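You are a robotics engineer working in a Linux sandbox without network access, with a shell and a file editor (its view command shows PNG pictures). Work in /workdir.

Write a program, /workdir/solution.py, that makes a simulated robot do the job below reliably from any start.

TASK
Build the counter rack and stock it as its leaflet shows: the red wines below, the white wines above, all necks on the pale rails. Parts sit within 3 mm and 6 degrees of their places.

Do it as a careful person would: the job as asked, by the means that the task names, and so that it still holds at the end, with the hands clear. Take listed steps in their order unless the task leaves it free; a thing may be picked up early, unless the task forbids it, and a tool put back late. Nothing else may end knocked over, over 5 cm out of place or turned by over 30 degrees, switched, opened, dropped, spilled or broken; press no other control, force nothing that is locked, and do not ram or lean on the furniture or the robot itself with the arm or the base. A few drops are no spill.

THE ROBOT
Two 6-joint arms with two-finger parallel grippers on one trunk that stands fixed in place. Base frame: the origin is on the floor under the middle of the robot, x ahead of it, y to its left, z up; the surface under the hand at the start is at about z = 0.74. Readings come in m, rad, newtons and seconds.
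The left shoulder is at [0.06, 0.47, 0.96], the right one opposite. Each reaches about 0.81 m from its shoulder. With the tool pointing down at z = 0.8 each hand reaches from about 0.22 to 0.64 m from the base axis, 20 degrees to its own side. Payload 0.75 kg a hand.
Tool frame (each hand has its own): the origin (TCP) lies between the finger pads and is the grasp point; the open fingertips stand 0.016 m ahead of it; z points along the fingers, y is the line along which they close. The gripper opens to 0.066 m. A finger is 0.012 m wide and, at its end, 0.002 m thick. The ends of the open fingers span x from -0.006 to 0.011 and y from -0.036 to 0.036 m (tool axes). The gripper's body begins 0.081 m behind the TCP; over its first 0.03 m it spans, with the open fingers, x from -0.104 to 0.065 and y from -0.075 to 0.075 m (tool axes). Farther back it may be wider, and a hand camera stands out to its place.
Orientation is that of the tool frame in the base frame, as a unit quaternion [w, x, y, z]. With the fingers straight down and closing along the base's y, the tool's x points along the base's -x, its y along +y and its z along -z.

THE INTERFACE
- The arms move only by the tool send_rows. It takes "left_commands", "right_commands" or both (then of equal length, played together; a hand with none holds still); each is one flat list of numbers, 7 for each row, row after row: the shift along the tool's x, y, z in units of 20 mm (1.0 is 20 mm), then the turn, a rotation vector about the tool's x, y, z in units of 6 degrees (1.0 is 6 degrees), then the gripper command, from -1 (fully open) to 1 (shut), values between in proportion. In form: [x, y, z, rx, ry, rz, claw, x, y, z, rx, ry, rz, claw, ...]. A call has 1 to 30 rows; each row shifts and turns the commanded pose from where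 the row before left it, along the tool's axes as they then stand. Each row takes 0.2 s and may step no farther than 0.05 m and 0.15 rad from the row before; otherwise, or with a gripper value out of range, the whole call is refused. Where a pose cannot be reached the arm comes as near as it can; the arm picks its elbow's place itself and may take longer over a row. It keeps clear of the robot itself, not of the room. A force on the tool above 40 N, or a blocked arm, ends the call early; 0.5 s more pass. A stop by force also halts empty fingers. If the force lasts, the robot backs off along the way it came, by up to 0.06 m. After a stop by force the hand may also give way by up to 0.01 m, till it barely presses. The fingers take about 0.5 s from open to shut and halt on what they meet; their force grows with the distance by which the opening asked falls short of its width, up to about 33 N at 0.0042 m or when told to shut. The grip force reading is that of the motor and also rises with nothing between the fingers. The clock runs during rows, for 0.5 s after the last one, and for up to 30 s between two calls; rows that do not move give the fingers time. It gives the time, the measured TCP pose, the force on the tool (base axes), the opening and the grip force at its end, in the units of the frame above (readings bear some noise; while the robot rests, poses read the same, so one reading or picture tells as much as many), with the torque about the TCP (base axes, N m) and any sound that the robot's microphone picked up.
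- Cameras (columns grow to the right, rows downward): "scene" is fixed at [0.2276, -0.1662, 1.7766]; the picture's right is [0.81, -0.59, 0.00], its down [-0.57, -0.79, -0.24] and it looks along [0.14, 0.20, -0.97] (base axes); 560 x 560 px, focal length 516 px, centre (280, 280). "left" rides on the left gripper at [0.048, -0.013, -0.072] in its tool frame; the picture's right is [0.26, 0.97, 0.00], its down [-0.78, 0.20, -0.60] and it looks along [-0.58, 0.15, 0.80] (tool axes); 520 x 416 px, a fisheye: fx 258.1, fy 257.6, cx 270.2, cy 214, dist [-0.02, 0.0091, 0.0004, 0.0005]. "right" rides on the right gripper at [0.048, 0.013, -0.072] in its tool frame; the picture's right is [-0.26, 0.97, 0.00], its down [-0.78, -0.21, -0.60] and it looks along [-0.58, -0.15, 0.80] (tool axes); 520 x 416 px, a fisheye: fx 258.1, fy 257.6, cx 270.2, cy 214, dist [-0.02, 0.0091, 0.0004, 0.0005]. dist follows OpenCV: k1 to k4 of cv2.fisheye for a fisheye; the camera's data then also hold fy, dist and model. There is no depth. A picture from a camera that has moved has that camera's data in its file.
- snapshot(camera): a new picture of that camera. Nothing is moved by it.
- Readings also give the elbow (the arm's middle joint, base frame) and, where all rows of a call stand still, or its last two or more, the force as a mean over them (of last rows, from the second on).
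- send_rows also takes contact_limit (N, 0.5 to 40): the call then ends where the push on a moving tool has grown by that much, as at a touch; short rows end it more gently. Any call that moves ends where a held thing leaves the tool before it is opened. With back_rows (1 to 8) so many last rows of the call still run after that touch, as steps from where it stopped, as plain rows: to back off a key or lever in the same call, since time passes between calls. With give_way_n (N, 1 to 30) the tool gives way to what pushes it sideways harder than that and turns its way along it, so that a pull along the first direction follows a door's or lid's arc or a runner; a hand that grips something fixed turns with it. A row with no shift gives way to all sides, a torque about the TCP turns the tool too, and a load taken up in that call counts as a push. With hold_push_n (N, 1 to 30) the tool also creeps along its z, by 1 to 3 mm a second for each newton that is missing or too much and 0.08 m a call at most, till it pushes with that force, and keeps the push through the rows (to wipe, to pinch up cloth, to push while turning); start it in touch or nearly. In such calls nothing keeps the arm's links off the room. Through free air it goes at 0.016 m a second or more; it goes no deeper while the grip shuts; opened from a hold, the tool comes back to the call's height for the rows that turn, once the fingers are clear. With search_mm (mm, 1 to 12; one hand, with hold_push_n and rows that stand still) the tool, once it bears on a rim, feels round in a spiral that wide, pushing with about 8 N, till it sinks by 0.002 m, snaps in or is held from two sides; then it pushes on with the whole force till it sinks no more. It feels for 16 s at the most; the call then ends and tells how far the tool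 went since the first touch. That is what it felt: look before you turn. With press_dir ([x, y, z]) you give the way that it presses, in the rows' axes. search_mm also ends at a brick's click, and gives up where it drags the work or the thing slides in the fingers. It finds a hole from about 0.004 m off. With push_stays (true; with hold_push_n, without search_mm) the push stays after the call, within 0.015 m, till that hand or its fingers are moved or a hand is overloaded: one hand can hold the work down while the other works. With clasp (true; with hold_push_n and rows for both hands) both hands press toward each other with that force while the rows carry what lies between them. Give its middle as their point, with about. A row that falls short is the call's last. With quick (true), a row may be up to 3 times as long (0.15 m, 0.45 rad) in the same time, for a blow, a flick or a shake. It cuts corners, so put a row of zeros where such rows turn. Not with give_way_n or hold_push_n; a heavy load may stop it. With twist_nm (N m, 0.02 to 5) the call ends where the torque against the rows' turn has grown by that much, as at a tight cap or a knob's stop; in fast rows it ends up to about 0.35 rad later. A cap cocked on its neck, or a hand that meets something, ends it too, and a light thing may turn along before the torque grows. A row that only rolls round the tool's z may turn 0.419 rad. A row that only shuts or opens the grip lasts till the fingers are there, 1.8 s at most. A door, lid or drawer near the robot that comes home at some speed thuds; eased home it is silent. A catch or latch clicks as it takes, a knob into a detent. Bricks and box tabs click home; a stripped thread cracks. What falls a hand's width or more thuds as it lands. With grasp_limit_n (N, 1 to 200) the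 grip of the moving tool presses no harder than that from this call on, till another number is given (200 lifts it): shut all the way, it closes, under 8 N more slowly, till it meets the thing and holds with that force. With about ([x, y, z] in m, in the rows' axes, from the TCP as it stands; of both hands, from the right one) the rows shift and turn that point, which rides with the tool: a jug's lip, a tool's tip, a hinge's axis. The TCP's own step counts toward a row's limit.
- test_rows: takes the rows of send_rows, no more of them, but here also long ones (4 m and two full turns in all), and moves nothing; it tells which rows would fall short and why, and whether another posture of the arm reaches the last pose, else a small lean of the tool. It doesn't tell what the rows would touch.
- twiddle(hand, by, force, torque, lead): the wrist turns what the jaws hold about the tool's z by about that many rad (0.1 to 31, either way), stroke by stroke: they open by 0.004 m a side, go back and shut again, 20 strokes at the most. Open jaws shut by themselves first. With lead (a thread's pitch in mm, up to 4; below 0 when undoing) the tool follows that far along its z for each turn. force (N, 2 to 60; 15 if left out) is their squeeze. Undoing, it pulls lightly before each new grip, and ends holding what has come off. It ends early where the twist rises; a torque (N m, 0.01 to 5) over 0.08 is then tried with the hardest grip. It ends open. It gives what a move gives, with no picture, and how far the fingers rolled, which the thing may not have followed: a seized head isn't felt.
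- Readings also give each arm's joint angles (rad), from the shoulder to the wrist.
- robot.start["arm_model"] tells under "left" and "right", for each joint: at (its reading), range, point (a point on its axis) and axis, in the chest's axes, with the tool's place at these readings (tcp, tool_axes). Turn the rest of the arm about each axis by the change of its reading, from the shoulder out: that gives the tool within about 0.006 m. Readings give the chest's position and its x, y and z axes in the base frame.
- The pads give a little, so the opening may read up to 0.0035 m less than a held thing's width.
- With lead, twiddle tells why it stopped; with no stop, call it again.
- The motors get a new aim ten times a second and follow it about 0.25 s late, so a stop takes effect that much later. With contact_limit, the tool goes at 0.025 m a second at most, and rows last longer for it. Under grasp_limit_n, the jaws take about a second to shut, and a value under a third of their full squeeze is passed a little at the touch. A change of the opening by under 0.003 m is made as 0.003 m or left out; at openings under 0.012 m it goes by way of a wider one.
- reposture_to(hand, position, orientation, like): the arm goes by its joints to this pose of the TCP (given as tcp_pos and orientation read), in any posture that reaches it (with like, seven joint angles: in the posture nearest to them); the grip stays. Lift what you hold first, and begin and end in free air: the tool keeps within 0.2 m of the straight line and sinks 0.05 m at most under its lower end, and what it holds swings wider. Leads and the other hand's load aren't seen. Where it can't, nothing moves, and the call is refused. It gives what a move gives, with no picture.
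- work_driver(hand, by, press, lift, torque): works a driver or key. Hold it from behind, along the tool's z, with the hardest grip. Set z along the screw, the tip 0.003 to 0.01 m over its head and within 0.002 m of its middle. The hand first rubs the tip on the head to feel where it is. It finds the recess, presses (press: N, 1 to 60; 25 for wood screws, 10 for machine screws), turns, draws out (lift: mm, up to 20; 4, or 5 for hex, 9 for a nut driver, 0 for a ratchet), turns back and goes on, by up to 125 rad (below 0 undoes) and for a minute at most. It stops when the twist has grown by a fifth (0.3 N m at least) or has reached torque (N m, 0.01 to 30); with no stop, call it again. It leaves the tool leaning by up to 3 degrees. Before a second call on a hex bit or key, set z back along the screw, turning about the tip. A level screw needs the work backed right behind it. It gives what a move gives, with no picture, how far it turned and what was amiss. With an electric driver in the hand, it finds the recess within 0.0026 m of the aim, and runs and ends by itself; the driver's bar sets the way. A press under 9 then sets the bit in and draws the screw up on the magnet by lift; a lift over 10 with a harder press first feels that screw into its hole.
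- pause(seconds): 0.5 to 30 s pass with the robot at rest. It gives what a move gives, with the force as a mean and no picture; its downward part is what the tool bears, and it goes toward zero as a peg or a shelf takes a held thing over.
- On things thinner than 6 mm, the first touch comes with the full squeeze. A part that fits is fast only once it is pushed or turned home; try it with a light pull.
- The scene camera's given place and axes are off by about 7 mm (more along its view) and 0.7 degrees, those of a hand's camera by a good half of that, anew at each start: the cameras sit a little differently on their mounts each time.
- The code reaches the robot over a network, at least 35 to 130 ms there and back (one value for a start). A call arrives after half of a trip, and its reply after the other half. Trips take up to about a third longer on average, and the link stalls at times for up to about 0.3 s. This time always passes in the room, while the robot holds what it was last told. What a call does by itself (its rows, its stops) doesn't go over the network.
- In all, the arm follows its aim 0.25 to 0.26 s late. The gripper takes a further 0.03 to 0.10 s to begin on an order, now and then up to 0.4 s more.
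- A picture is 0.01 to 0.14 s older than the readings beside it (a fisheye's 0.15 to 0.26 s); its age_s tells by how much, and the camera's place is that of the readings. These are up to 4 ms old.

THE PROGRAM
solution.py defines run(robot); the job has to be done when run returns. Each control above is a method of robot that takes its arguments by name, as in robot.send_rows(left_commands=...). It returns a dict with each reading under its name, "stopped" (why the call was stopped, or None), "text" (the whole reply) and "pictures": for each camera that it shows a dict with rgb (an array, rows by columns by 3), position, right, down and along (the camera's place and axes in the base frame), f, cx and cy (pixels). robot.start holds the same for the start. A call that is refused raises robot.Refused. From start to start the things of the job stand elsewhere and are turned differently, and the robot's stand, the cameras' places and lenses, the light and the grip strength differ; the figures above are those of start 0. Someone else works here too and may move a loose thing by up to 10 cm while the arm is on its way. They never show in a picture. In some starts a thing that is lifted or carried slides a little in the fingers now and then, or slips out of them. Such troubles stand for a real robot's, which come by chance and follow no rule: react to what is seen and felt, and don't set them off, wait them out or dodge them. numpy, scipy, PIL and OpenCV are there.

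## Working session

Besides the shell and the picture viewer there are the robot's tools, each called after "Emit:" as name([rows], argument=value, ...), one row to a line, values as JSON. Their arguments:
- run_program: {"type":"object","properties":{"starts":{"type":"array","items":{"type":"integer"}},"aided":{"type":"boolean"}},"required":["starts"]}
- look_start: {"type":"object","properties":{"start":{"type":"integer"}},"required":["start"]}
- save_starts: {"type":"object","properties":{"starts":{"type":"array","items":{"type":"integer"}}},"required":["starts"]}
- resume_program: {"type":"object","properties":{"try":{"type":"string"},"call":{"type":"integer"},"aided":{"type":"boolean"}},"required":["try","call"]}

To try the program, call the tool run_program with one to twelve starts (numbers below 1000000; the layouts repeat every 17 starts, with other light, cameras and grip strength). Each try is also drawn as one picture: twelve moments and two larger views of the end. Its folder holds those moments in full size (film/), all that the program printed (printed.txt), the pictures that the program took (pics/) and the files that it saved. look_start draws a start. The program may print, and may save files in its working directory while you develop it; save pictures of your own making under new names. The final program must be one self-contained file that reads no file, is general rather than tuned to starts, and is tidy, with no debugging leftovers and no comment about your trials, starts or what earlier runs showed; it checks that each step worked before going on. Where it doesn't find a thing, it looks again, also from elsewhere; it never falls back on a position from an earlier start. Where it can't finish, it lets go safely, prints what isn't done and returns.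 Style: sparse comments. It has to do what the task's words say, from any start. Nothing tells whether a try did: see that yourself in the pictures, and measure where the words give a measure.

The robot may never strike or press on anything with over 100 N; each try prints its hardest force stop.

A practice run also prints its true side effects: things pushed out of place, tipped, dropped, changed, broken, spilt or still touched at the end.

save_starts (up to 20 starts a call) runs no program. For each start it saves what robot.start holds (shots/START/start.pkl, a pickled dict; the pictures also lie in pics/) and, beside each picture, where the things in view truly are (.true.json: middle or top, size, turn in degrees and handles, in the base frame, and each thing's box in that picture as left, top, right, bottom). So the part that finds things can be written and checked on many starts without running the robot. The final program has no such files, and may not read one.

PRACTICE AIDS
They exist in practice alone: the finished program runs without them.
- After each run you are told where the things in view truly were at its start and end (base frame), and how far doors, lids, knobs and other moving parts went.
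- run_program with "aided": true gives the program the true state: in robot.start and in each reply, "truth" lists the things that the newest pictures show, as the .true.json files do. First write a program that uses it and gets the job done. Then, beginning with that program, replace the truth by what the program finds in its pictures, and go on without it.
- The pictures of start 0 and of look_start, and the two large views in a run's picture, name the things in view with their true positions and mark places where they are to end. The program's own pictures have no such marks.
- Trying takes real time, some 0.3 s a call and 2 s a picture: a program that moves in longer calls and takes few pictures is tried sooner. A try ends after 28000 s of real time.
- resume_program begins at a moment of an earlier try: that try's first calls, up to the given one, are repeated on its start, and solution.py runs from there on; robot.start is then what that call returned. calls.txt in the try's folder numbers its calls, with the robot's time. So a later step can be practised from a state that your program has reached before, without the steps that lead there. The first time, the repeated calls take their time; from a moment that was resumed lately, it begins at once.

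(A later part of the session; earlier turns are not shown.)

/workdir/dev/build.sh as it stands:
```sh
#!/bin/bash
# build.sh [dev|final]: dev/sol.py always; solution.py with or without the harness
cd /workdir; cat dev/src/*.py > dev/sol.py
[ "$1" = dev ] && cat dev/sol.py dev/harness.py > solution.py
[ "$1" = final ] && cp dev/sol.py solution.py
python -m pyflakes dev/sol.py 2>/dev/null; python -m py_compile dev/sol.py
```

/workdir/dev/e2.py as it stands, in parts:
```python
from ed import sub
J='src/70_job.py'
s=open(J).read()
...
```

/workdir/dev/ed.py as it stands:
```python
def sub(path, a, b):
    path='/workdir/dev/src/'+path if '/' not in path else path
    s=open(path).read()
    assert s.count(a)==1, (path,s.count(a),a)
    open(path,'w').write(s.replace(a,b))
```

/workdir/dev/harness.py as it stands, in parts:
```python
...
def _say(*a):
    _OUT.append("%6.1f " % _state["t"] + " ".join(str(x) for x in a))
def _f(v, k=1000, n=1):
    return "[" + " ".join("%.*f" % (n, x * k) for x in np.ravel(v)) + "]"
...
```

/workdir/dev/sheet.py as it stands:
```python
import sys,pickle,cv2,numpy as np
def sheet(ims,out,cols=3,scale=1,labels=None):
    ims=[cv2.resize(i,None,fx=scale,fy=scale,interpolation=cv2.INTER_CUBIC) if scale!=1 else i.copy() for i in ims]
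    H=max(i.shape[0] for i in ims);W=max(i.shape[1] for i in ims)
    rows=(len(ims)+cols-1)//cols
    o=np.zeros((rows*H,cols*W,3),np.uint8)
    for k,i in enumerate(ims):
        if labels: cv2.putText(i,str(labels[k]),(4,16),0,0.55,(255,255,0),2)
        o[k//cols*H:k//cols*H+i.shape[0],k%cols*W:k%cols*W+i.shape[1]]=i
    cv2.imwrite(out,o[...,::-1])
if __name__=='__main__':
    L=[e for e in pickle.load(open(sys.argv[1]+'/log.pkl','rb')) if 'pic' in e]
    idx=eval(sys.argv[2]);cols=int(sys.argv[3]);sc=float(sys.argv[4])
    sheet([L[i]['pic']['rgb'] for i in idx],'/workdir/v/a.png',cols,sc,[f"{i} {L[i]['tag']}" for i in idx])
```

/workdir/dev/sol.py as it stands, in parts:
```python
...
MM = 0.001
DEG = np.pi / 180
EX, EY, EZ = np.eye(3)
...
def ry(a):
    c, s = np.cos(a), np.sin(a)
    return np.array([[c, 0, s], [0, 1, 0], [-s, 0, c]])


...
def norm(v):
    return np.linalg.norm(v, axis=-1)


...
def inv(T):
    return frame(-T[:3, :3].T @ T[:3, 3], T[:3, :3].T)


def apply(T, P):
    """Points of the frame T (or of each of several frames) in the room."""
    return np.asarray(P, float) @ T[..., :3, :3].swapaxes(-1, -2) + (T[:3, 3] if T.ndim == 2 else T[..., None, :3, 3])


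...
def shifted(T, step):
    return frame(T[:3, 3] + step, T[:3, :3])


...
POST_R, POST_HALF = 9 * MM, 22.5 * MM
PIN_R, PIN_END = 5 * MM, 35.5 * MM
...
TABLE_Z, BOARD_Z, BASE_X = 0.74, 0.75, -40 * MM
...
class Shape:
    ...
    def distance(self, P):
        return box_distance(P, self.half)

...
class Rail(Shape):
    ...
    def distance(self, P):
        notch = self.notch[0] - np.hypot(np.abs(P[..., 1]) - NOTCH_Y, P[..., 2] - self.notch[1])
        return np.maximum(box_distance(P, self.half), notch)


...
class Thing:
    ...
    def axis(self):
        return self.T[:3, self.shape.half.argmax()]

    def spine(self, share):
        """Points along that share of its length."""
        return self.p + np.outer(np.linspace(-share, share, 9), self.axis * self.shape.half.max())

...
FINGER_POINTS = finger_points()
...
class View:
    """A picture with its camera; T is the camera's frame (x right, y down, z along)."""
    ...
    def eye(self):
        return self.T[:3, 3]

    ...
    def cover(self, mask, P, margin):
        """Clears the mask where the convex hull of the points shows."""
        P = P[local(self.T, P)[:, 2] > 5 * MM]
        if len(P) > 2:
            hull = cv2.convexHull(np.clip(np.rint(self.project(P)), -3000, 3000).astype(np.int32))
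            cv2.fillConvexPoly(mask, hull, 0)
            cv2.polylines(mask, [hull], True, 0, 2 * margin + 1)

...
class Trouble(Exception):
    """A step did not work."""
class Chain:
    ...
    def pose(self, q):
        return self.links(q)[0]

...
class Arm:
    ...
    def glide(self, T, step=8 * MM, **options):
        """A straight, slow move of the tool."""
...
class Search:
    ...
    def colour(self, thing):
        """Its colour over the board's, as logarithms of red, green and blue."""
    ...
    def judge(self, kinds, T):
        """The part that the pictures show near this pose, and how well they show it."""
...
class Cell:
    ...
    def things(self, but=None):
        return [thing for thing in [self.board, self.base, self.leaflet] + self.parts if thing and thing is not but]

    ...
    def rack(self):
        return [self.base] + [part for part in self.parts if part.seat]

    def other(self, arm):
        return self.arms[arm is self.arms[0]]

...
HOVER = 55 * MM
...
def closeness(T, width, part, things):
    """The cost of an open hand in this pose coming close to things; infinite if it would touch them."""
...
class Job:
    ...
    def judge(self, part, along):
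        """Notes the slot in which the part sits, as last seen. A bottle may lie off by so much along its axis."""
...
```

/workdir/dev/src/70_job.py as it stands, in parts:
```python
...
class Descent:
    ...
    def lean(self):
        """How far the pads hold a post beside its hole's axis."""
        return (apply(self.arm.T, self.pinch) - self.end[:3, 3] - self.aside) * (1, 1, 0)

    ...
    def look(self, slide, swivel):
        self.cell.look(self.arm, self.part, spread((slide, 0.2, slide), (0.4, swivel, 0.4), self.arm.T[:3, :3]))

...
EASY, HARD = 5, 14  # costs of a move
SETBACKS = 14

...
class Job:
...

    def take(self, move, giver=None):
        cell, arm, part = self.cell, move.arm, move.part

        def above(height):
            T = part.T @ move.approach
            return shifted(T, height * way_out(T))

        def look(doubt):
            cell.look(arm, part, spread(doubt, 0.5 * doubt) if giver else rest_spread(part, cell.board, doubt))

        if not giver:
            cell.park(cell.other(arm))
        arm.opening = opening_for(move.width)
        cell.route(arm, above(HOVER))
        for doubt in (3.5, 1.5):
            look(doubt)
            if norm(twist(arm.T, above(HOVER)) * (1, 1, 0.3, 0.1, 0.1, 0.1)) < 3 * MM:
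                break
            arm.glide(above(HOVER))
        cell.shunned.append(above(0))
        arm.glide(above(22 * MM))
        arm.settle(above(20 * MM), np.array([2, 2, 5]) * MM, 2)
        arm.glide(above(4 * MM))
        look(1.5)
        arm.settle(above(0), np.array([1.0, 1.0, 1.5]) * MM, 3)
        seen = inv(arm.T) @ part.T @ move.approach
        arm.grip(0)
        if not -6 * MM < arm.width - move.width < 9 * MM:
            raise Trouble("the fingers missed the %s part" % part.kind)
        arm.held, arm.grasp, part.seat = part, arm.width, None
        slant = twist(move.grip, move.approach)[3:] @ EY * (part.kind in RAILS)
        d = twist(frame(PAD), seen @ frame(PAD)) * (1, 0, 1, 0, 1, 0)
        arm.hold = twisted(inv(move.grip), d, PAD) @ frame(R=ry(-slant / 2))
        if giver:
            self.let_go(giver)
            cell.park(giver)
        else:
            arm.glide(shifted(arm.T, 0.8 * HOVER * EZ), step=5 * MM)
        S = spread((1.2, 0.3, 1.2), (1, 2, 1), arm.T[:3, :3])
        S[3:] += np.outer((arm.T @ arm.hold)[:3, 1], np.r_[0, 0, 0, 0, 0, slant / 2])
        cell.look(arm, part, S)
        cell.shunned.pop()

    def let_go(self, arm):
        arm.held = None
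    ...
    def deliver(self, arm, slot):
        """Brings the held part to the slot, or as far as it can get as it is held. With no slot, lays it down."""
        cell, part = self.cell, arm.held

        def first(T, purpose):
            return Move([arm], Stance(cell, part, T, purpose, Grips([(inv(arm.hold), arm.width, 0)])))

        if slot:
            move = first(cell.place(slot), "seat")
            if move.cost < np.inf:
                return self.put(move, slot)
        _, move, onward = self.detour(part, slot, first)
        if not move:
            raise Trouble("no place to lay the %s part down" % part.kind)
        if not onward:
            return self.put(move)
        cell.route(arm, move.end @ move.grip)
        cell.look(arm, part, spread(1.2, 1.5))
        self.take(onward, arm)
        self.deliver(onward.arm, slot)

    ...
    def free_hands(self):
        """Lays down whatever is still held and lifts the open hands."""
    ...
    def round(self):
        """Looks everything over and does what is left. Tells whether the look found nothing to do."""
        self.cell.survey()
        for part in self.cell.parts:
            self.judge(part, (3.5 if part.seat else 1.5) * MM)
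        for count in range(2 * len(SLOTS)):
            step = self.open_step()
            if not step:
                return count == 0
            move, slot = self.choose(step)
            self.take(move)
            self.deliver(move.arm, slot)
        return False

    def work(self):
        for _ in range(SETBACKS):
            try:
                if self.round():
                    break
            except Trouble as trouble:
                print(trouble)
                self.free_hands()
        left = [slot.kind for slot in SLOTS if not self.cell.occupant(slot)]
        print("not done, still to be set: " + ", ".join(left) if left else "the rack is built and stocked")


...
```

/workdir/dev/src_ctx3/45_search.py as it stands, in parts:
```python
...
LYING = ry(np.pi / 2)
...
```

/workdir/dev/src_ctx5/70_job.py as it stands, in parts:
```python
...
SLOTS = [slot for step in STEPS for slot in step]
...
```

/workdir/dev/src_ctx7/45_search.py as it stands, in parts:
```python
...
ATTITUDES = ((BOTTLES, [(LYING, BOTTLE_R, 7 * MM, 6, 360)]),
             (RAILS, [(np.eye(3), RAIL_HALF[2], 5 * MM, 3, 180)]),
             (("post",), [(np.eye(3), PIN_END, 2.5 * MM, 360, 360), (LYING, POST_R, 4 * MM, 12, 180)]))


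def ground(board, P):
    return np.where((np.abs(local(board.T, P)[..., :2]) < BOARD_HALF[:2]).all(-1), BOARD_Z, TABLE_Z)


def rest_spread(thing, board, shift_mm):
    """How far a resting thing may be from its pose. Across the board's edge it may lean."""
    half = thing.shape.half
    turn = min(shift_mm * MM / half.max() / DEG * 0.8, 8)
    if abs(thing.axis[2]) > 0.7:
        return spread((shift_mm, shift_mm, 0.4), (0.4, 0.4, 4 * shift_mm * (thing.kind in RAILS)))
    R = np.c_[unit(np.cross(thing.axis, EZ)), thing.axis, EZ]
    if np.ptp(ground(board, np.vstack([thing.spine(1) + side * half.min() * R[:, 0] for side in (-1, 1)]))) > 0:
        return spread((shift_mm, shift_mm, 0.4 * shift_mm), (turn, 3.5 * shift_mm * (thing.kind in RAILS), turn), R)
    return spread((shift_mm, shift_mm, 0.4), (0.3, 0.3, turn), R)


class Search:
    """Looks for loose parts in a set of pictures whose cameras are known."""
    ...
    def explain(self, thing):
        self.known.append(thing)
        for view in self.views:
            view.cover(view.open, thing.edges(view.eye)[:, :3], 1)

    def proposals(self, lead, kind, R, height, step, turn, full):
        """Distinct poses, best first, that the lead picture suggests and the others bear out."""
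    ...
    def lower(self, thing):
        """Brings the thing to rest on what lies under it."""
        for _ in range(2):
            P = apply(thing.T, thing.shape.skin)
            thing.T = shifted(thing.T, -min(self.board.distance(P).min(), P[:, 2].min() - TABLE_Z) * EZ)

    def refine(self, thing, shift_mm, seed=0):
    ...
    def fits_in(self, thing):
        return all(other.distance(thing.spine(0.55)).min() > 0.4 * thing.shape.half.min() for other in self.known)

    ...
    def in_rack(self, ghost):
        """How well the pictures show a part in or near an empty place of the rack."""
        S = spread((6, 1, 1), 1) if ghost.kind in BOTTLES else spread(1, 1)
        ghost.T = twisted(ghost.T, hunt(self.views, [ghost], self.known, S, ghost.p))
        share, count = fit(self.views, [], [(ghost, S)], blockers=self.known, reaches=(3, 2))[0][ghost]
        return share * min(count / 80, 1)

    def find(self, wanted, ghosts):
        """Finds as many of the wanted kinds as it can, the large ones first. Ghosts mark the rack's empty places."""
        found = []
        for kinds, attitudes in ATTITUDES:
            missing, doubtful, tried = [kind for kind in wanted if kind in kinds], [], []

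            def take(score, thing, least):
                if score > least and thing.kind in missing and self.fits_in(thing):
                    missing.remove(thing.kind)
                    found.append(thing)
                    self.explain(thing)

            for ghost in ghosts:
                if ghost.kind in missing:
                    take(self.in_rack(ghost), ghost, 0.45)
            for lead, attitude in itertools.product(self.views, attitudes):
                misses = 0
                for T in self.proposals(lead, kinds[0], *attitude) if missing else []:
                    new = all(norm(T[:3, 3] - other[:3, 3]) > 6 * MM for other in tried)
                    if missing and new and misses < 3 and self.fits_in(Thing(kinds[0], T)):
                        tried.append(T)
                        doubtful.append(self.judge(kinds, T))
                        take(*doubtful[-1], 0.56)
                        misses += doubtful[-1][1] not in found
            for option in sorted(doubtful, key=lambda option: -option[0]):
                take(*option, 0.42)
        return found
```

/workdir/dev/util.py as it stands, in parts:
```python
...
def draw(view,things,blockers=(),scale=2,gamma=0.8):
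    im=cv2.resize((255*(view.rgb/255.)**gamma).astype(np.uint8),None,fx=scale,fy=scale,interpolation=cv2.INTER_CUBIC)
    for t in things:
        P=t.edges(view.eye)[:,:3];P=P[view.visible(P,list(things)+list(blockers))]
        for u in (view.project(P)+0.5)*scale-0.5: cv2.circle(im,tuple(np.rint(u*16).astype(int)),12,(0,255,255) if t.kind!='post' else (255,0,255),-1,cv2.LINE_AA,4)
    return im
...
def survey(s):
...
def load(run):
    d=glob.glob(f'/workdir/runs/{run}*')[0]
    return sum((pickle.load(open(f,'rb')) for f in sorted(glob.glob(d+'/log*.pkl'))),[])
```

```bash
cd /workdir/dev && cat > /tmp/e.py <<'EOF'
from ed import sub
sub('70_job.py','''    def take(self, move, giver=None):
''','''    def take(self, move, giver=None):
        """Grips and lifts the part. Gives False, with the hand empty, if this grip has no room after all."""
''')
sub('70_job.py','''        cell.shunned.append(above(0))
        arm.glide(above(22 * MM))
''','''        cell.shunned.append(above(0))
        if closeness(above(1 * MM), move.width - 2 * MM, part, cell.things(part)) == np.inf:
            return False
        arm.glide(above(22 * MM))
''')
sub('70_job.py','''        seen = inv(arm.T) @ part.T @ move.approach
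''','''        seen = inv(arm.T) @ part.T @ move.approach
        if seen[2, 3] > 3.5 * MM:
            arm.glide(above(HOVER))
            return False
''')
sub('70_job.py','''        cell.look(arm, part, S)
        cell.shunned.pop()
''','''        cell.look(arm, part, S)
        cell.shunned.pop()
        return True
''')
sub('70_job.py','''        self.take(onward, arm)
''','''        if not (self.take(onward, arm) or self.take(onward, arm)):
            raise Trouble("the %s hand can't take the %s part over" % (onward.arm.name, part.kind))
''')
sub('70_job.py','''            self.take(move)
            self.deliver(move.arm, slot)
''','''            if self.take(move):
                self.deliver(move.arm, slot)
''')
sub('70_job.py','''        for _ in range(SETBACKS):
            try:
                if self.round():
                    break
            except Trouble as trouble:
                print(trouble)
                self.free_hands()
''','''        troubles = []
        for _ in range(ROUNDS):
            try:
                if self.round():
                    break
            except Trouble as trouble:
                print(trouble)
                self.free_hands()
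                troubles.append((str(trouble), len(self.cell.rack())))
                if troubles.count(troubles[-1]) >= PATIENCE:
                    break
''')
sub('70_job.py','SETBACKS = 14','ROUNDS = 16\nPATIENCE = 5  # times that the same trouble may come without progress')
# search
sub('45_search.py','''             (("post",), [(np.eye(3), PIN_END, 2.5 * MM, 360, 360), (LYING, POST_R, 4 * MM, 12, 180)]))
''','''             (("post",), [(np.eye(3), PIN_END, 2.5 * MM, 360, 360), (LYING, POST_R, 4 * MM, 12, 180)]),
             (("post",), [(ry(78 * DEG), 15 * MM, 4 * MM, 12, 360), (LYING, 21 * MM, 4 * MM, 12, 180),
                          (ry(55 * DEG), 25 * MM, 4 * MM, 12, 360)]))
''')
sub('45_search.py','''    """How far a resting thing may be from its pose. Across the board's edge it may lean."""''','''    """How far a resting thing may be from its pose. It may lean across the board's edge, a fallen post anywhere."""''')
sub('45_search.py','''    if np.ptp(ground(board, np.vstack([thing.spine(1) + side * half.min() * R[:, 0] for side in (-1, 1)]))) > 0:
''','''    flanks = np.vstack([thing.spine(1) + side * half.min() * R[:, 0] for side in (-1, 1)])
    if thing.kind == "post" or np.ptp(ground(board, flanks)) > 0:
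''')
sub('45_search.py','''            thing.T = shifted(thing.T, -min(self.board.distance(P).min(), P[:, 2].min() - TABLE_Z) * EZ)
''','''            gap = min(other.distance(P).min() for other in self.known + [self.board])
            thing.T = shifted(thing.T, -min(max(gap, -0.5 * MM), P[:, 2].min() - TABLE_Z) * EZ)
''')
sub('45_search.py','''        found = []
        for kinds, attitudes in ATTITUDES:
            missing, doubtful, tried = [kind for kind in wanted if kind in kinds], [], []

            def take(score, thing, least):
                if score > least and thing.kind in missing and self.fits_in(thing):
                    missing.remove(thing.kind)
                    found.append(thing)
                    self.explain(thing)

            for ghost in ghosts:
                if ghost.kind in missing:
                    take(self.in_rack(ghost), ghost, 0.45)
            for lead, attitude in itertools.product(self.views, attitudes):
                misses = 0
                for T in self.proposals(lead, kinds[0], *attitude) if missing else []:
                    new = all(norm(T[:3, 3] - other[:3, 3]) > 6 * MM for other in tried)
                    if missing and new and misses < 3 and self.fits_in(Thing(kinds[0], T)):
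''','''        found, wanted = [], list(wanted)

        def missing(kinds):
            return any(kind in wanted for kind in kinds)

        def take(score, thing, least):
            if score > least and thing.kind in wanted and self.fits_in(thing):
                wanted.remove(thing.kind)
                found.append(thing)
                self.explain(thing)

        for kinds, attitudes in ATTITUDES:
            doubtful, tried = [], []
            for ghost in ghosts:
                if ghost.kind in kinds and ghost.kind in wanted:
                    thing = Thing(ghost.kind, ghost.T)
                    take(self.in_rack(thing), thing, 0.45)
            for lead, attitude in itertools.product(self.views, attitudes):
                misses = 0
                for T in self.proposals(lead, kinds[0], *attitude) if missing(kinds) else []:
                    new = all(norm(T[:3, 3] - other[:3, 3]) > 6 * MM for other in tried)
                    if missing(kinds) and new and misses < 3 and self.fits_in(Thing(kinds[0], T)):
''')
EOF
PYTHONPATH=. python /tmp/e.py && ./build.sh dev; cat > t56.py <<'EOF'
from util import *
for s in map(int,sys.argv[1:]):
    views,fixed,tt=survey(s);t=time.time()
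    f=Search(views,fixed[0],fixed[1:]).find([s.kind for s in SLOTS],[])
    out=[]
    for a in f:
        b=min([b for b in tt if b.kind==a.kind],key=lambda b:norm(a.p-b.p));e=norm(a.p-b.p)*1e3
        if e>2.5 or (a.kind=='post' and abs(a.axis[2])<0.7): out.append('%s %.1f %s'%(a.kind,e,((a.p-b.p)*1e3).round(1)))
    print(s,len(f),'%.0fs'%(time.time()-t),out,flush=True)
EOF
python t56.py $(seq 17 33)
```

```text
17 10 8s []
18 10 44s []
19 10 7s ['red 2.7 [2.4 0.2 1.2]', 'red 2.5 [2.3 0.  1. ]', 'pale 2.6 [ 1.4 -0.5 -2.2]', 'post 2.5 [2.4 0.9 0.2]']
20 10 8s []
21 10 8s []
22 10 30s ['white 3.1 [2.5 1.8 0.4]', 'pale 3.3 [0.7 3.2 0.8]', 'post 3.8 [-1.   3.5  0.9]', 'post 4.1 [1.4 3.8 0.6]', 'post 4.7 [ 0.7  4.6 -0.3]', 'post 1.0 [ 0.6  0.3 -0.7]']
23 10 9s []
24 10 8s []
25 10 26s ['post 1.5 [ 0.   1.3 -0.9]']
26 10 14s []
27 10 7s []
28 10 11s ['post 5.0 [-3.7  2.8  1.9]']
29 10 8s []
30 10 8s []
31 10 8s ['red 3.3 [2.4 0.9 2.1]', 'red 2.8 [2.  0.2 1.9]', 'post 3.7 [2.2 2.8 1.2]']
32 10 8s []
33 10 11s ['post 3.6 [-3.6 -0.3  0.1]']
```

```bash
cd /workdir/dev && cat > exp4.py <<'EOF'


# ======== FAULT INJECTION ========
_rng = np.random.default_rng()
_inj = {"rows": None, "left": None}
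_grip0, _send0, _init0 = Arm.grip, Arm.send, Job.__init__
def _job_init(self, robot):
    _init0(self, robot)
    _inj["left"] = dict(post=6, pale=2, dark=2, white=3, red=1)
Job.__init__ = _job_init
_take0 = Job.take
def _take(self, move, giver=None):
    k = move.part.kind
    _inj["rows"] = None
    if _inj["left"][k] > 0 and not giver and _rng.random() < 0.7:
        _inj["left"][k] -= 1
        _inj["rows"] = int(_rng.integers(5, 15))
    return _take0(self, move, giver)
Job.take = _take
def _send(self, aims):
    n = _inj["rows"]
    if n is None or not self.held:
        return _send0(self, aims)
    if n >= len(aims):
        _inj["rows"] -= len(aims)
        return _send0(self, aims)
    _inj["rows"] = None
    if n: _send0(self, aims[:n])
    _say("INJECT", self.held.kind, _f((self.T @ self.hold)[:3, 3], n=0))
    self.opening = self.width + 4.5 * MM
    _send0(self, [aims[n]] * 2)
    self.opening = 0
    _send0(self, [aims[n]] * 3)
Arm.send = _send
EOF
cat sol.py harness.py exp4.py > ../solution.py; rm -f ../runs/028_start{69,70,71,56,57,58,61}/log*.pkl
```

```text
(no output)
```

Emit:
run_program(starts=[58,67,63,68,81,72], aided=true)

```text
start 58: the program ran to its end; ended at 413 s after 173 calls; force stops 0; side effects: none; picture: runs/030_start58/film.png
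truly, at the start (base frame, m): brass rack post middle [0.27, -0.07, 0.785], turned -159.0 degrees; brass rack post middle [0.5, -0.279, 0.785], turned -174.0 degrees; brass rack post middle [0.266, -0.169, 0.785], turned 2.0 degrees; brass rack post middle [0.49, -0.026, 0.785], turned 12.0 degrees; pale neck rail middle [0.582, -0.354, 0.763], turned -65.0 degrees; dark body rail middle [0.581, -0.042, 0.762], turned 100.0 degrees; sealed red quarter bottle middle [0.365, 0.095, 0.775], turned 90.0 degrees; sealed red quarter bottle middle [0.365, 0.183, 0.775], turned 90.0 degrees; sealed white quarter bottle middle [0.365, -0.395, 0.775], turned 90.0 degrees; sealed white quarter bottle middle [0.365, -0.483, 0.775], turned 90.0 degrees; bottle rack base middle [0.369, -0.15, 0.77], turned -90.0 degrees; counter rack work board middle [0.409, -0.15, 0.751], turned -90.0 degrees; counter rack leaflet middle [0.776, -0.031, 0.873], turned -83.0 degrees
truly, at the end (base frame, m): brass rack post middle [0.27, -0.07, 0.785], turned -160.0 degrees; brass rack post middle [0.5, -0.279, 0.785], turned -174.0 degrees; brass rack post middle [0.074, -0.151, 0.055], turned -96.0 degrees; brass rack post middle [0.49, -0.026, 0.785], turned 12.0 degrees; pale neck rail middle [0.582, -0.354, 0.763], turned -65.0 degrees; dark body rail middle [0.581, -0.042, 0.762], turned 100.0 degrees; sealed red quarter bottle middle [0.367, 0.132, 0.776], turned 90.0 degrees; sealed red quarter bottle middle [0.365, 0.183, 0.776], turned 90.0 degrees; sealed white quarter bottle middle [0.365, -0.395, 0.776], turned 90.0 degrees; sealed white quarter bottle middle [0.365, -0.483, 0.776], turned 90.0 degrees; chocolate carton middle [0.334, 0.595, 0.75], turned -90.0 degrees; sealed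 tea tin middle [0.454, 0.595, 0.751], turned -90.0 degrees
the post part has slipped out
the right arm was stopped: the held thing left the tool
a red part is out of reach
a red part is out of reach
a red part is out of reach
a red part is out of reach
a red part is out of reach
not done, still to be set: red, red, post, post, post, post, pale, dark, white, white
sim 413 s, real 496 s, looks 61, troubles 7

start 67: the program ran to its end; ended at 1288 s after 752 calls; force stops 0; side effects: none; picture: runs/030_start67/film.png
truly, at the start (base frame, m): brass rack post middle [0.308, 0.052, 0.785], turned -14.0 degrees; brass rack post middle [0.404, 0.091, 0.785], turned -154.0 degrees; brass rack post middle [0.406, 0.371, 0.749], turned -180.0 degrees; brass rack post middle [0.544, -0.201, 0.785], turned 4.0 degrees; pale neck rail middle [0.54, -0.064, 0.764], turned -88.0 degrees; dark body rail middle [0.596, 0.131, 0.764], turned 82.0 degrees; sealed red quarter bottle middle [0.415, 0.195, 0.775], turned 90.0 degrees; sealed red quarter bottle middle [0.415, 0.283, 0.775], turned 90.0 degrees; sealed white quarter bottle middle [0.415, -0.295, 0.775], turned 90.0 degrees; sealed white quarter bottle middle [0.415, -0.383, 0.775], turned 90.0 degrees; bottle rack base middle [0.419, -0.05, 0.77], turned -90.0 degrees; counter rack work board middle [0.459, -0.05, 0.751], turned -90.0 degrees
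truly, at the end (base frame, m): brass rack post middle [0.361, -0.139, 0.812], turned -151.0 degrees; brass rack post middle [0.362, 0.039, 0.812], turned -154.0 degrees; brass rack post middle [0.477, 0.038, 0.812], turned -140.0 degrees; brass rack post middle [0.477, -0.139, 0.812], turned 4.0 degrees; pale neck rail middle [0.361, -0.051, 0.849], turned -90.0 degrees; dark body rail middle [0.477, -0.05, 0.849], turned 90.0 degrees; sealed red quarter bottle middle [0.417, -0.086, 0.796], turned 90.0 degrees; sealed red quarter bottle middle [0.418, -0.015, 0.796], turned 90.0 degrees; sealed white quarter bottle middle [0.424, -0.331, 0.776], turned -90.0 degrees; sealed white quarter bottle middle [0.418, -0.384, 0.776], turned 90.0 degrees; chocolate carton middle [0.384, 0.695, 0.75], turned -90.0 degrees; sealed tea tin middle [0.504, 0.695, 0.751], turned -90.0 degrees
the red part has slipped out
the post part has slipped out
the post part has slipped out
the post part has slipped out
the post part has slipped out
the post part has slipped out
the white part has slipped out
the white part has slipped out
a white part is out of reach
a white part is out of reach
a white part is out of reach
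a white part is out of reach
a white part is out of reach
not done, still to be set: white, white
sim 1287 s, real 1196 s, looks 283, troubles 13

start 63: the program ran to its end; ended at 2325 s after 1391 calls; force stops 0; side effects: none; picture: runs/030_start63/film.png
truly, at the start (base frame, m): brass rack post middle [0.493, 0.134, 0.785], turned -129.0 degrees; brass rack post middle [0.421, -0.176, 0.785], turned 143.0 degrees; brass rack post middle [0.573, 0.14, 0.785], turned -174.0 degrees; brass rack post middle [0.26, 0.026, 0.785], turned -124.0 degrees; pale neck rail middle [0.534, -0.125, 0.764], turned -90.0 degrees; dark body rail middle [0.534, 0.125, 0.764], turned -90.0 degrees; sealed red quarter bottle middle [0.365, 0.245, 0.775], turned 90.0 degrees; sealed red quarter bottle middle [0.365, 0.333, 0.775], turned 90.0 degrees; sealed white quarter bottle middle [0.365, -0.245, 0.775], turned 90.0 degrees; sealed white quarter bottle middle [0.365, -0.333, 0.775], turned 90.0 degrees; bottle rack base middle [0.369, 0.0, 0.77], turned -90.0 degrees; counter rack work board middle [0.409, 0.0, 0.751], turned -90.0 degrees
truly, at the end (base frame, m): brass rack post middle [0.427, -0.09, 0.812], turned 151.0 degrees; brass rack post middle [0.312, -0.09, 0.812], turned 161.0 degrees; pale neck rail middle [0.313, -0.001, 0.849], turned -90.0 degrees; dark body rail middle [0.427, -0.002, 0.849], turned -90.0 degrees; sealed red quarter bottle middle [0.368, -0.037, 0.796], turned 90.0 degrees; sealed red quarter bottle middle [0.369, 0.035, 0.796], turned 90.0 degrees; sealed white quarter bottle middle [0.368, -0.037, 0.869], turned 90.0 degrees; sealed white quarter bottle middle [0.368, 0.035, 0.869], turned 90.0 degrees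; bottle rack base middle [0.37, -0.001, 0.77], turned -90.0 degrees; counter rack work board middle [0.409, 0.0, 0.751], turned -90.0 degrees; chocolate carton middle [0.334, 0.745, 0.75], turned -90.0 degrees; sealed tea tin middle [0.454, 0.745, 0.751], turned -90.0 degrees; counter rack leaflet middle [0.782, 0.079, 0.873], turned -79.0 degrees
the post part has slipped out
the post part has slipped out
the red part has slipped out
the post part has slipped out
the post part has slipped out
the post part has slipped out
the post part has slipped out
the dark part has slipped out
the dark part has slipped out
the left arm was stopped: the held thing left the tool
the pale part has slipped out
the left arm was stopped: the held thing left the tool
the pale part has slipped out
the white part has slipped out
the white part has slipped out
the rack is built and stocked
sim 2325 s, real 2218 s, looks 519, troubles 15

start 68: the program ran to its end; ended at 1449 s after 797 calls; force stops 0; side effects: rack white broken; picture: runs/030_start68/film.png
truly, at the start (base frame, m): brass rack post middle [0.272, 0.117, 0.785], turned -86.0 degrees; brass rack post middle [0.485, -0.369, 0.785], turned 18.0 degrees; brass rack post middle [0.582, 0.113, 0.775], turned 65.0 degrees; brass rack post middle [0.529, -0.013, 0.785], turned 148.0 degrees; pale neck rail middle [0.565, -0.146, 0.764], turned -108.0 degrees; dark body rail middle [0.534, 0.125, 0.764], turned -90.0 degrees; sealed red quarter bottle middle [0.365, 0.245, 0.775], turned 90.0 degrees; sealed red quarter bottle middle [0.365, 0.333, 0.775], turned 90.0 degrees; sealed white quarter bottle middle [0.365, -0.245, 0.775], turned 90.0 degrees; sealed white quarter bottle middle [0.365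, -0.333, 0.775], turned 90.0 degrees; bottle rack base middle [0.369, 0.0, 0.77], turned -90.0 degrees; counter rack work board middle [0.409, 0.0, 0.751], turned -90.0 degrees; counter rack leaflet middle [0.745, -0.079, 0.873], turned -92.0 degrees
truly, at the end (base frame, m): brass rack post middle [0.312, 0.089, 0.812], turned 43.0 degrees; brass rack post middle [0.311, -0.089, 0.812], turned 97.0 degrees; brass rack post middle [0.427, 0.089, 0.812], turned -8.0 degrees; brass rack post middle [0.426, -0.089, 0.812], turned 125.0 degrees; pale neck rail middle [0.311, -0.001, 0.849], turned -90.0 degrees; dark body rail middle [0.426, 0.0, 0.849], turned -90.0 degrees; sealed red quarter bottle middle [0.368, 0.036, 0.796], turned 90.0 degrees; sealed red quarter bottle middle [0.368, -0.036, 0.796], turned 90.0 degrees; sealed white quarter bottle middle [0.367, 0.036, 0.869], turned 90.0 degrees; sealed white quarter bottle middle [-9.449, 4.075, -59.924], turned 74.0 degrees; chocolate carton middle [0.334, 0.745, 0.75], turned -90.0 degrees; sealed tea tin middle [0.454, 0.745, 0.751], turned -90.0 degrees
the red part has slipped out
the post part has slipped out
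the post part has slipped out
the post part has slipped out
the post part has slipped out
the pale part has slipped out
the dark part has slipped out
the pale part has slipped out
the dark part has slipped out
the white part has slipped out
the white part has slipped out
the white part is not where it should be
a white part is out of reach
a white part is out of reach
a white part is out of reach
a white part is out of reach
not done, still to be set: white
sim 1449 s, real 1304 s, looks 281, troubles 16

start 81: the program ran to its end; ended at 842 s after 422 calls; force stops 0; side effects: rack post on the floor; picture: runs/030_start81/film.png
truly, at the start (base frame, m): brass rack post middle [0.542, -0.022, 0.785], turned -118.0 degrees; brass rack post middle [0.535, -0.171, 0.785], turned -75.0 degrees; brass rack post middle [0.307, -0.105, 0.785], turned 20.0 degrees; brass rack post middle [0.499, -0.162, 0.785], turned -131.0 degrees; pale neck rail middle [0.584, -0.125, 0.764], turned -90.0 degrees; dark body rail middle [0.584, 0.125, 0.764], turned -90.0 degrees; sealed red quarter bottle middle [0.415, 0.245, 0.775], turned 90.0 degrees; sealed red quarter bottle middle [0.415, 0.333, 0.775], turned 90.0 degrees; sealed white quarter bottle middle [0.415, -0.245, 0.775], turned 90.0 degrees; sealed white quarter bottle middle [0.415, -0.333, 0.775], turned 90.0 degrees; bottle rack base middle [0.419, 0.0, 0.77], turned -90.0 degrees; counter rack work board middle [0.459, 0.0, 0.751], turned -90.0 degrees; counter rack leaflet middle [0.766, -0.071, 0.873], turned -87.0 degrees
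truly, at the end (base frame, m): brass rack post middle [0.362, 0.089, 0.812], turned -75.0 degrees; brass rack post middle [0.362, -0.089, 0.812], turned -14.0 degrees; brass rack post middle [0.191, -0.338, 0.009], turned -134.0 degrees; brass rack post middle [0.477, -0.089, 0.812], turned -149.0 degrees; pale neck rail middle [0.588, -0.124, 0.764], turned -88.0 degrees; dark body rail middle [0.584, 0.125, 0.764], turned -90.0 degrees; sealed red quarter bottle middle [0.418, 0.036, 0.796], turned 90.0 degrees; sealed red quarter bottle middle [0.417, -0.036, 0.796], turned 90.0 degrees; sealed white quarter bottle middle [0.415, -0.245, 0.775], turned 90.0 degrees; sealed white quarter bottle middle [0.415, -0.333, 0.775], turned 90.0 degrees; chocolate carton middle [0.384, 0.745, 0.75], turned -90.0 degrees; sealed tea tin middle [0.504, 0.745, 0.751], turned -90.0 degrees
the post part has slipped out
the post part has slipped out
the post part has slipped out
a post part is not to be found
a post part is not to be found
a post part is not to be found
a post part is not to be found
a post part is not to be found
not done, still to be set: post, pale, dark, white, white
sim 842 s, real 1175 s, looks 160, troubles 8

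start 72: the program ran to its end; ended at 1479 s after 637 calls; force stops 0; side effects: rack post on the floor; picture: runs/030_start72/film.png
truly, at the start (base frame, m): brass rack post middle [0.287, 0.014, 0.775], turned 54.0 degrees; brass rack post middle [0.471, 0.095, 0.785], turned 12.0 degrees; brass rack post middle [0.401, 0.132, 0.785], turned -89.0 degrees; brass rack post middle [0.514, -0.217, 0.785], turned 41.0 degrees; pale neck rail middle [0.568, -0.26, 0.764], turned 93.0 degrees; dark body rail middle [0.601, 0.149, 0.764], turned 108.0 degrees; sealed red quarter bottle middle [0.415, 0.195, 0.775], turned 90.0 degrees; sealed red quarter bottle middle [0.415, 0.283, 0.775], turned 90.0 degrees; sealed white quarter bottle middle [0.415, -0.295, 0.775], turned 90.0 degrees; sealed white quarter bottle middle [0.415, -0.383, 0.775], turned 90.0 degrees; bottle rack base middle [0.419, -0.05, 0.77], turned -90.0 degrees; counter rack work board middle [0.459, -0.05, 0.751], turned -90.0 degrees
truly, at the end (base frame, m): brass rack post middle [0.302, 0.0, 0.009], turned 87.0 degrees; brass rack post middle [0.477, 0.039, 0.812], turned 29.0 degrees; brass rack post middle [0.361, 0.039, 0.812], turned -84.0 degrees; brass rack post middle [0.496, -0.193, 0.759], turned 74.0 degrees; pale neck rail middle [0.563, -0.274, 0.764], turned -84.0 degrees; dark body rail middle [0.601, 0.149, 0.764], turned 108.0 degrees; sealed red quarter bottle middle [0.417, -0.014, 0.796], turned 90.0 degrees; sealed red quarter bottle middle [0.417, -0.086, 0.796], turned 90.0 degrees; sealed white quarter bottle middle [0.415, -0.295, 0.776], turned 90.0 degrees; sealed white quarter bottle middle [0.415, -0.383, 0.776], turned 90.0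 degrees; chocolate carton middle [0.384, 0.695, 0.75], turned -90.0 degrees; sealed tea tin middle [0.504, 0.695, 0.751], turned -90.0 degrees
the red part has slipped out
the post part has slipped out
the post part has slipped out
the post part has slipped out
the post part has slipped out
the post part has slipped out
the pale part has slipped out
the pale part has slipped out
a post part is not to be found
a post part is not to be found
a post part is not to be found
a post part is not to be found
a post part is out of reach
a post part is out of reach
a post part is out of reach
a post part is out of reach
not done, still to be set: post, post, pale, dark, white, white
sim 1479 s, real 1919 s, looks 229, troubles 16
```

```bash
cd /workdir/runs; head -5 030_start58/trace.txt | cut -c1-150; grep -E "INJECT|SURVEY|TROUBLE a" 030_start72/trace.txt | sed -E 's/(re|wh|da)\[[^]]*\] //g' | cut -c1-170; echo; for s in 58 81 68; do grep -E "INJECT|TEXT" 030_start$s/trace.txt | tail -4; done; grep -E "SURVEY|TAKE" 030_start68/trace.txt | tail -8 | sed -E 's/(re|po|pa|da)\[[^]]*\] ?//g' | cut -c1-150
```

```text
   6.5    follow 11 miss [0.6 1.0 0.1] [2 1 -1 3 3 2] F [6 -6 4] w 65.9
  14.3    follow 26 miss [-2.0 1.6 -1.6] [-1 -5 15 -3 -3 -3] F [-8 17 -5] w 65.9
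  16.8    follow 7 miss [1.3 2.7 -4.9] [4 6 2 2 5 3] F [-1 1 0] w 65.9
  19.3    follow 7 miss [-0.8 -0.4 2.7] [-2 -7 3 0 -2 -0] F [15 -11 2] w 65.9
  21.6    follow 6 miss [-1.6 -0.6 0.8] [-3 -3 2 -2 1 4] F [6 -5 -2] w 65.9
  47.2 SURVEY 10 pa[549 -247 765] po[453 108 786] po[383 146 785] po[496 -204 786] po[269 27 775]
  76.5 INJECT red [397 209 819]
 123.9 SURVEY 10 pa[550 -247 764] po[453 108 786] po[383 145 786] po[496 -204 786] po[269 27 775] re[398 207 776]
 225.6 INJECT post [269 26 817]
 277.3 SURVEY 10 pa[550 -247 764] po[453 108 786] po[383 145 785] po[496 -204 786] po[269 26 776]
 297.5 INJECT post [268 25 817]
 347.0 SURVEY 10 pa[550 -247 764] po[453 108 786] po[383 145 785] po[496 -204 786] po[268 25 776]
 371.0 INJECT post [278 15 892]
 417.9 SURVEY 9 pa[550 -247 764] po[453 108 785] po[383 145 785] po[496 -204 786] re[399 -2 796]
 503.1 INJECT post [483 -196 827]
 548.4 SURVEY 9 pa[550 -247 764] po[459 52 813] po[383 145 786] po[476 -191 786]
 595.8 INJECT post [431 -163 836]
 642.8 SURVEY 9 pa[550 -247 764] po[458 52 813] po[383 145 786] po[403 -197 759]
 871.1 INJECT pale [546 -261 806]
 921.2 SURVEY 9 po[459 52 812] po[344 52 812] po[469 -177 748] pa[545 -260 765]
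 967.2 INJECT pale [545 -262 805]
1016.2 SURVEY 8 po[459 52 813] po[344 51 812] pa[544 -262 764]
1016.2 TROUBLE a post part is not to be found
1080.6 SURVEY 8 po[459 52 812] po[344 51 813] pa[544 -262 764]
1080.6 TROUBLE a post part is not to be found
1146.7 SURVEY 8 po[459 52 813] po[344 51 813] pa[544 -262 764]
1146.7 TROUBLE a post part is not to be found
1212.7 SURVEY 8 po[459 52 813] po[343 52 812] pa[544 -261 764]
1212.7 TROUBLE a post part is not to be found
1278.7 SURVEY 9 po[459 52 813] po[344 51 812] pa[544 -262 764] po[742 -308 749]
1278.7 TROUBLE a post part is out of reach
1344.3 SURVEY 9 po[459 52 813] po[344 52 812] pa[544 -261 764] po[742 -308 749]
1344.3 TROUBLE a post part is out of reach
1411.2 SURVEY 9 po[459 52 813] po[344 52 813] pa[545 -262 764] po[742 -308 749]
1411.2 TROUBLE a post part is out of reach
1478.9 SURVEY 9 po[459 52 813] po[344 51 812] pa[544 -262 764] po[742 -307 749]
1478.9 TROUBLE a post part is out of reach

  94.4 INJECT post [273 -174 827]
  96.9 TEXT heard: thud
 196.4 INJECT red [375 93 789]
 240.1 INJECT post [309 -106 855]
 242.5 TEXT heard: thud, thud
 336.1 INJECT post [535 -178 816]
 427.6 INJECT post [501 -168 826]
 926.7 INJECT dark [515 104 802]
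1073.3 INJECT white [371 -354 815]
1174.0 INJECT white [378 -349 857]
1176.5 TEXT heard: crash
1120.0 TAKE white right cost 4.3 [0.372 -0.265 0.776] -> [0.374 0.016 0.869] grip [-5 0 -20] tool z [0.31 0.07 -0.95] x [-0.95 0.02 -0.31] 
1157.9 TAKE white right cost 4.3 [0.372 -0.352 0.776] -> [0.374 -0.056 0.869] grip [-3 1 -22] tool z [-0.20 0.21 -0.96] x [-0.98 -0.02 0.20] 
1220.4 SURVEY 10 wh[373 16 869] wh[284 -534 766]
1220.4 TAKE white right cost 5.0 [0.284 -0.534 0.766] -> [0.374 -0.056 0.869] grip [-7 3 -22] tool z [0.00 0.41 -0.91] x [-1.00 0.01 0.00] 
1286.4 SURVEY 10 wh[372 16 869] wh[730 -290 767]
1340.7 SURVEY 10 wh[373 16 869] wh[760 87 767]
1393.5 SURVEY 10 wh[373 16 869] wh[742 -285 767]
1449.0 SURVEY 10 wh[373 16 869] wh[736 -293 767]
```

```bash
cd /workdir/runs; ls 030_start72/film | tail -3; python - <<'EOF'
import cv2,glob,numpy as np
ims=[]
for s in (72,67,58,68):
    f=sorted(glob.glob(f'030_start{s}/pics/*_scene.png'),key=lambda f:int(f.split('/')[-1].split('_')[0]))[-1]
    ims.append(cv2.imread(f))
cv2.imwrite('/workdir/v/a.png',np.vstack([np.hstack(ims[:2]),np.hstack(ims[2:])]))
EOF
```

```text
09_1140s.png
10_1279s.png
11_1479s.png
```

View /workdir/v/a.png

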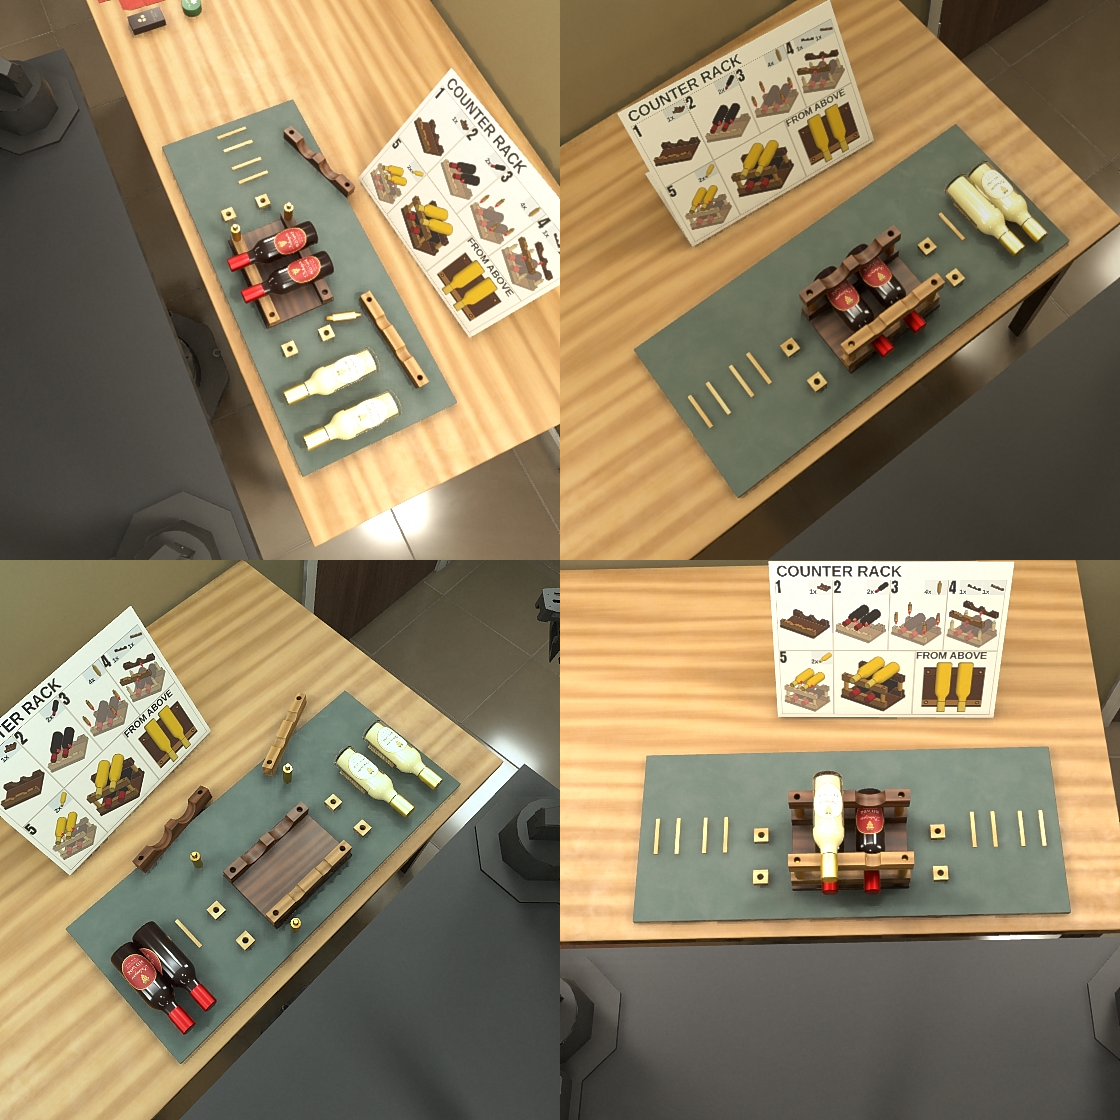

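```bash
cd /workdir/dev; awk '$1>=700 && $1<=860' ../runs/030_start72/trace.txt | grep -E "TAKE|PUT|grip|focus" | cut -c1-200 | tail -22; cat > t57.py <<'EOF'
from util import *
def last_survey(run,upto=None):
    L=load(run)[:upto][-8:]
    views=[]
    for e in L:
        v=View(e['pic']);v.T=e['T'];views.append(v)
        for side in (1,-1): v.cover(v.usable,apply(e['tool'],(FINGER_POINTS+e['width']/2*EY)*(1,side,1)),3)
    things=[Thing(k,T) for k,T in L[-1]['things']]
    return views,things,L
if __name__=='__main__':
    views,things,L=last_survey('030_start72')
    things=things[:-1]
    pickle.dump((views,things),open('/tmp/s72.pkl','wb'))
    S=Search(views,things[0],things[1:])
    true=np.array([0.496,-0.193,0.759])+things[0].p-(0.459,-0.05,0.75)
    for lead in views:
        for T in S.proposals(lead,'post',*ATTITUDES[2][1][1])[:4]:
            if norm(T[:3,3]-true)<0.03:
                sc,t=S.judge(('post',),T);print(views.index(lead),(T[:3,3]-true)*1e3,sc,(t.p-true)*1e3,t.axis,S.colour(t))
    cv2.imwrite('/workdir/v/a.png',np.vstack([np.hstack([draw(v,things+[t],scale=1.3) for v in views[k:k+2]]) for k in(4,6)])[...,::-1])
EOF
python t57.py
```

```text
 721.5 look 127 c370 r 0.2s d[-0.9 -0.1 -0.4][-0.1 0.1 0.0] board 0.77 base 0.44/92 focus 0.66/96 moved[-0.1 -0.2 0.0] err[-0.2 0.1 -0.0] tilt 90
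 721.5 TAKE post right cost 7.5 [0.407 -0.197 0.759] -> [0.477 -0.181 0.759] grip [12 0 14] tool z [0.21 0.00 -0.98] x [-0.01 1.00 0.00] 
 738.2 look 128 c373 r 0.2s d[0.4 -1.7 0.7][0.2 0.1 -0.1] board 0.73 base 0.76/213 focus 0.72/89 moved[0.1 -0.6 0.0] err[-0.3 -0.2 -0.0] tilt 90
 741.6 look 129 c376 r 0.2s d[-0.1 -0.3 -0.3][-0.0 0.2 -0.1] board 0.62 base 0.60/109 focus 0.65/100 moved[-0.2 0.5 0.0] err[-0.5 0.1 -0.0] tilt 90
 746.2 grip 0.0 -> 16.7
 748.8 PUT aside cost 0.9 [0.477 -0.181 0.759] tool z [0.03 0.06 -1.00]
 770.2 grip 31.7 -> 31.9
 772.4 look 136 c396 r 0.2s d[0.6 -0.1 -0.3][-0.0 0.2 0.1] board 0.66 base 0.59/198 focus 0.63/48 moved[-3.7 2.3 -8.8] err[-5.4 1.0 -8.9] tilt 90
 772.4 TAKE post right cost 12.9 [0.473 -0.179 0.750] -> [0.477 -0.181 0.759] grip [15 0 12] tool z [-0.10 0.11 -0.99] x [-0.96 0.26 0.12] 
 785.1 look 137 c399 r 0.4s d[-0.8 0.0 -0.4][-0.1 0.3 0.1] board 0.71 base 0.52/161 focus 0.61/41 moved[8.7 -2.2 0.3] err[3.6 -1.0 -8.5] tilt 90
 787.7 look 138 c401 r 0.2s d[0.2 -0.5 -0.2][0.3 -0.1 -0.0] board 0.68 base 0.60/144 focus 0.65/53 moved[1.3 -0.6 0.0] err[5.1 -1.5 -8.5] tilt 90
 789.0 TAKE post right cost 11.0 [0.483 -0.182 0.751] -> [0.477 -0.181 0.759] grip [15 0 15] tool z [-0.04 0.09 -1.00] x [0.96 -0.27 -0.06] 
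 802.5 look 139 c405 r 0.2s d[-0.2 0.3 -0.5][-0.0 0.1 0.2] board 0.67 base 0.62/184 focus 0.58/45 moved[-8.8 3.0 -3.0] err[-4.0 1.3 -11.5] tilt 90
 804.2 look 140 c407 r 0.2s d[0.0 0.1 0.6][-0.0 0.0 -0.1] board 0.56 base 0.60/234 focus 0.55/39 moved[-0.9 0.5 0.1] err[-4.7 1.5 -11.4] tilt 90
 805.7 TAKE pale right cost 0.6 [0.550 -0.247 0.764] -> [0.550 -0.260 0.764] grip [0 4 11] tool z [0.00 0.00 -1.00] x [0.05 -1.00 -0.00] 
 815.1 look 141 c410 r 0.3s d[-0.0 0.5 -0.6][-0.2 0.2 0.0] board 0.70 base 0.15/0 focus 0.86/174 moved[0.0 -0.2 0.0] err[0.2 -0.9 -0.0] tilt 0
 818.7 look 142 c413 r 0.2s d[0.6 0.0 0.5][-0.1 -0.1 -0.1] board 0.77 base 0.55/3 focus 0.80/167 moved[-0.0 -0.0 -0.0] err[0.2 -0.9 -0.0] tilt 0
 823.3 grip 0.0 -> 21.3
 825.9 PUT aside cost 0.2 [0.550 -0.260 0.764] tool z [-0.01 0.00 -1.00]
 843.7 grip 36.3 -> 36.5
 845.9 look 149 c433 r 0.2s d[0.1 -0.3 -1.5][0.0 0.3 0.1] board 0.76 base 0.00/0 focus 0.85/181 moved[-2.7 -0.6 0.0] err[0.3 -1.1 -0.0] tilt 0
 845.9 TAKE pale right cost 0.6 [0.547 -0.261 0.764] -> [0.550 -0.260 0.764] grip [0 -4 11] tool z [0.00 0.00 -1.00] x [0.09 -1.00 -0.00] Traceback (most recent call last):
  File "/workdir/dev/t57.py", line 20, in <module>
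    cv2.imwrite('/workdir/v/a.png',np.vstack([np.hstack([draw(v,things+[t],scale=1.3) for v in views[k:k+2]]) for k in(4,6)])[...,::-1])
                                                                        ^
NameError: name 't' is not defined. Did you mean: 'T'?
```

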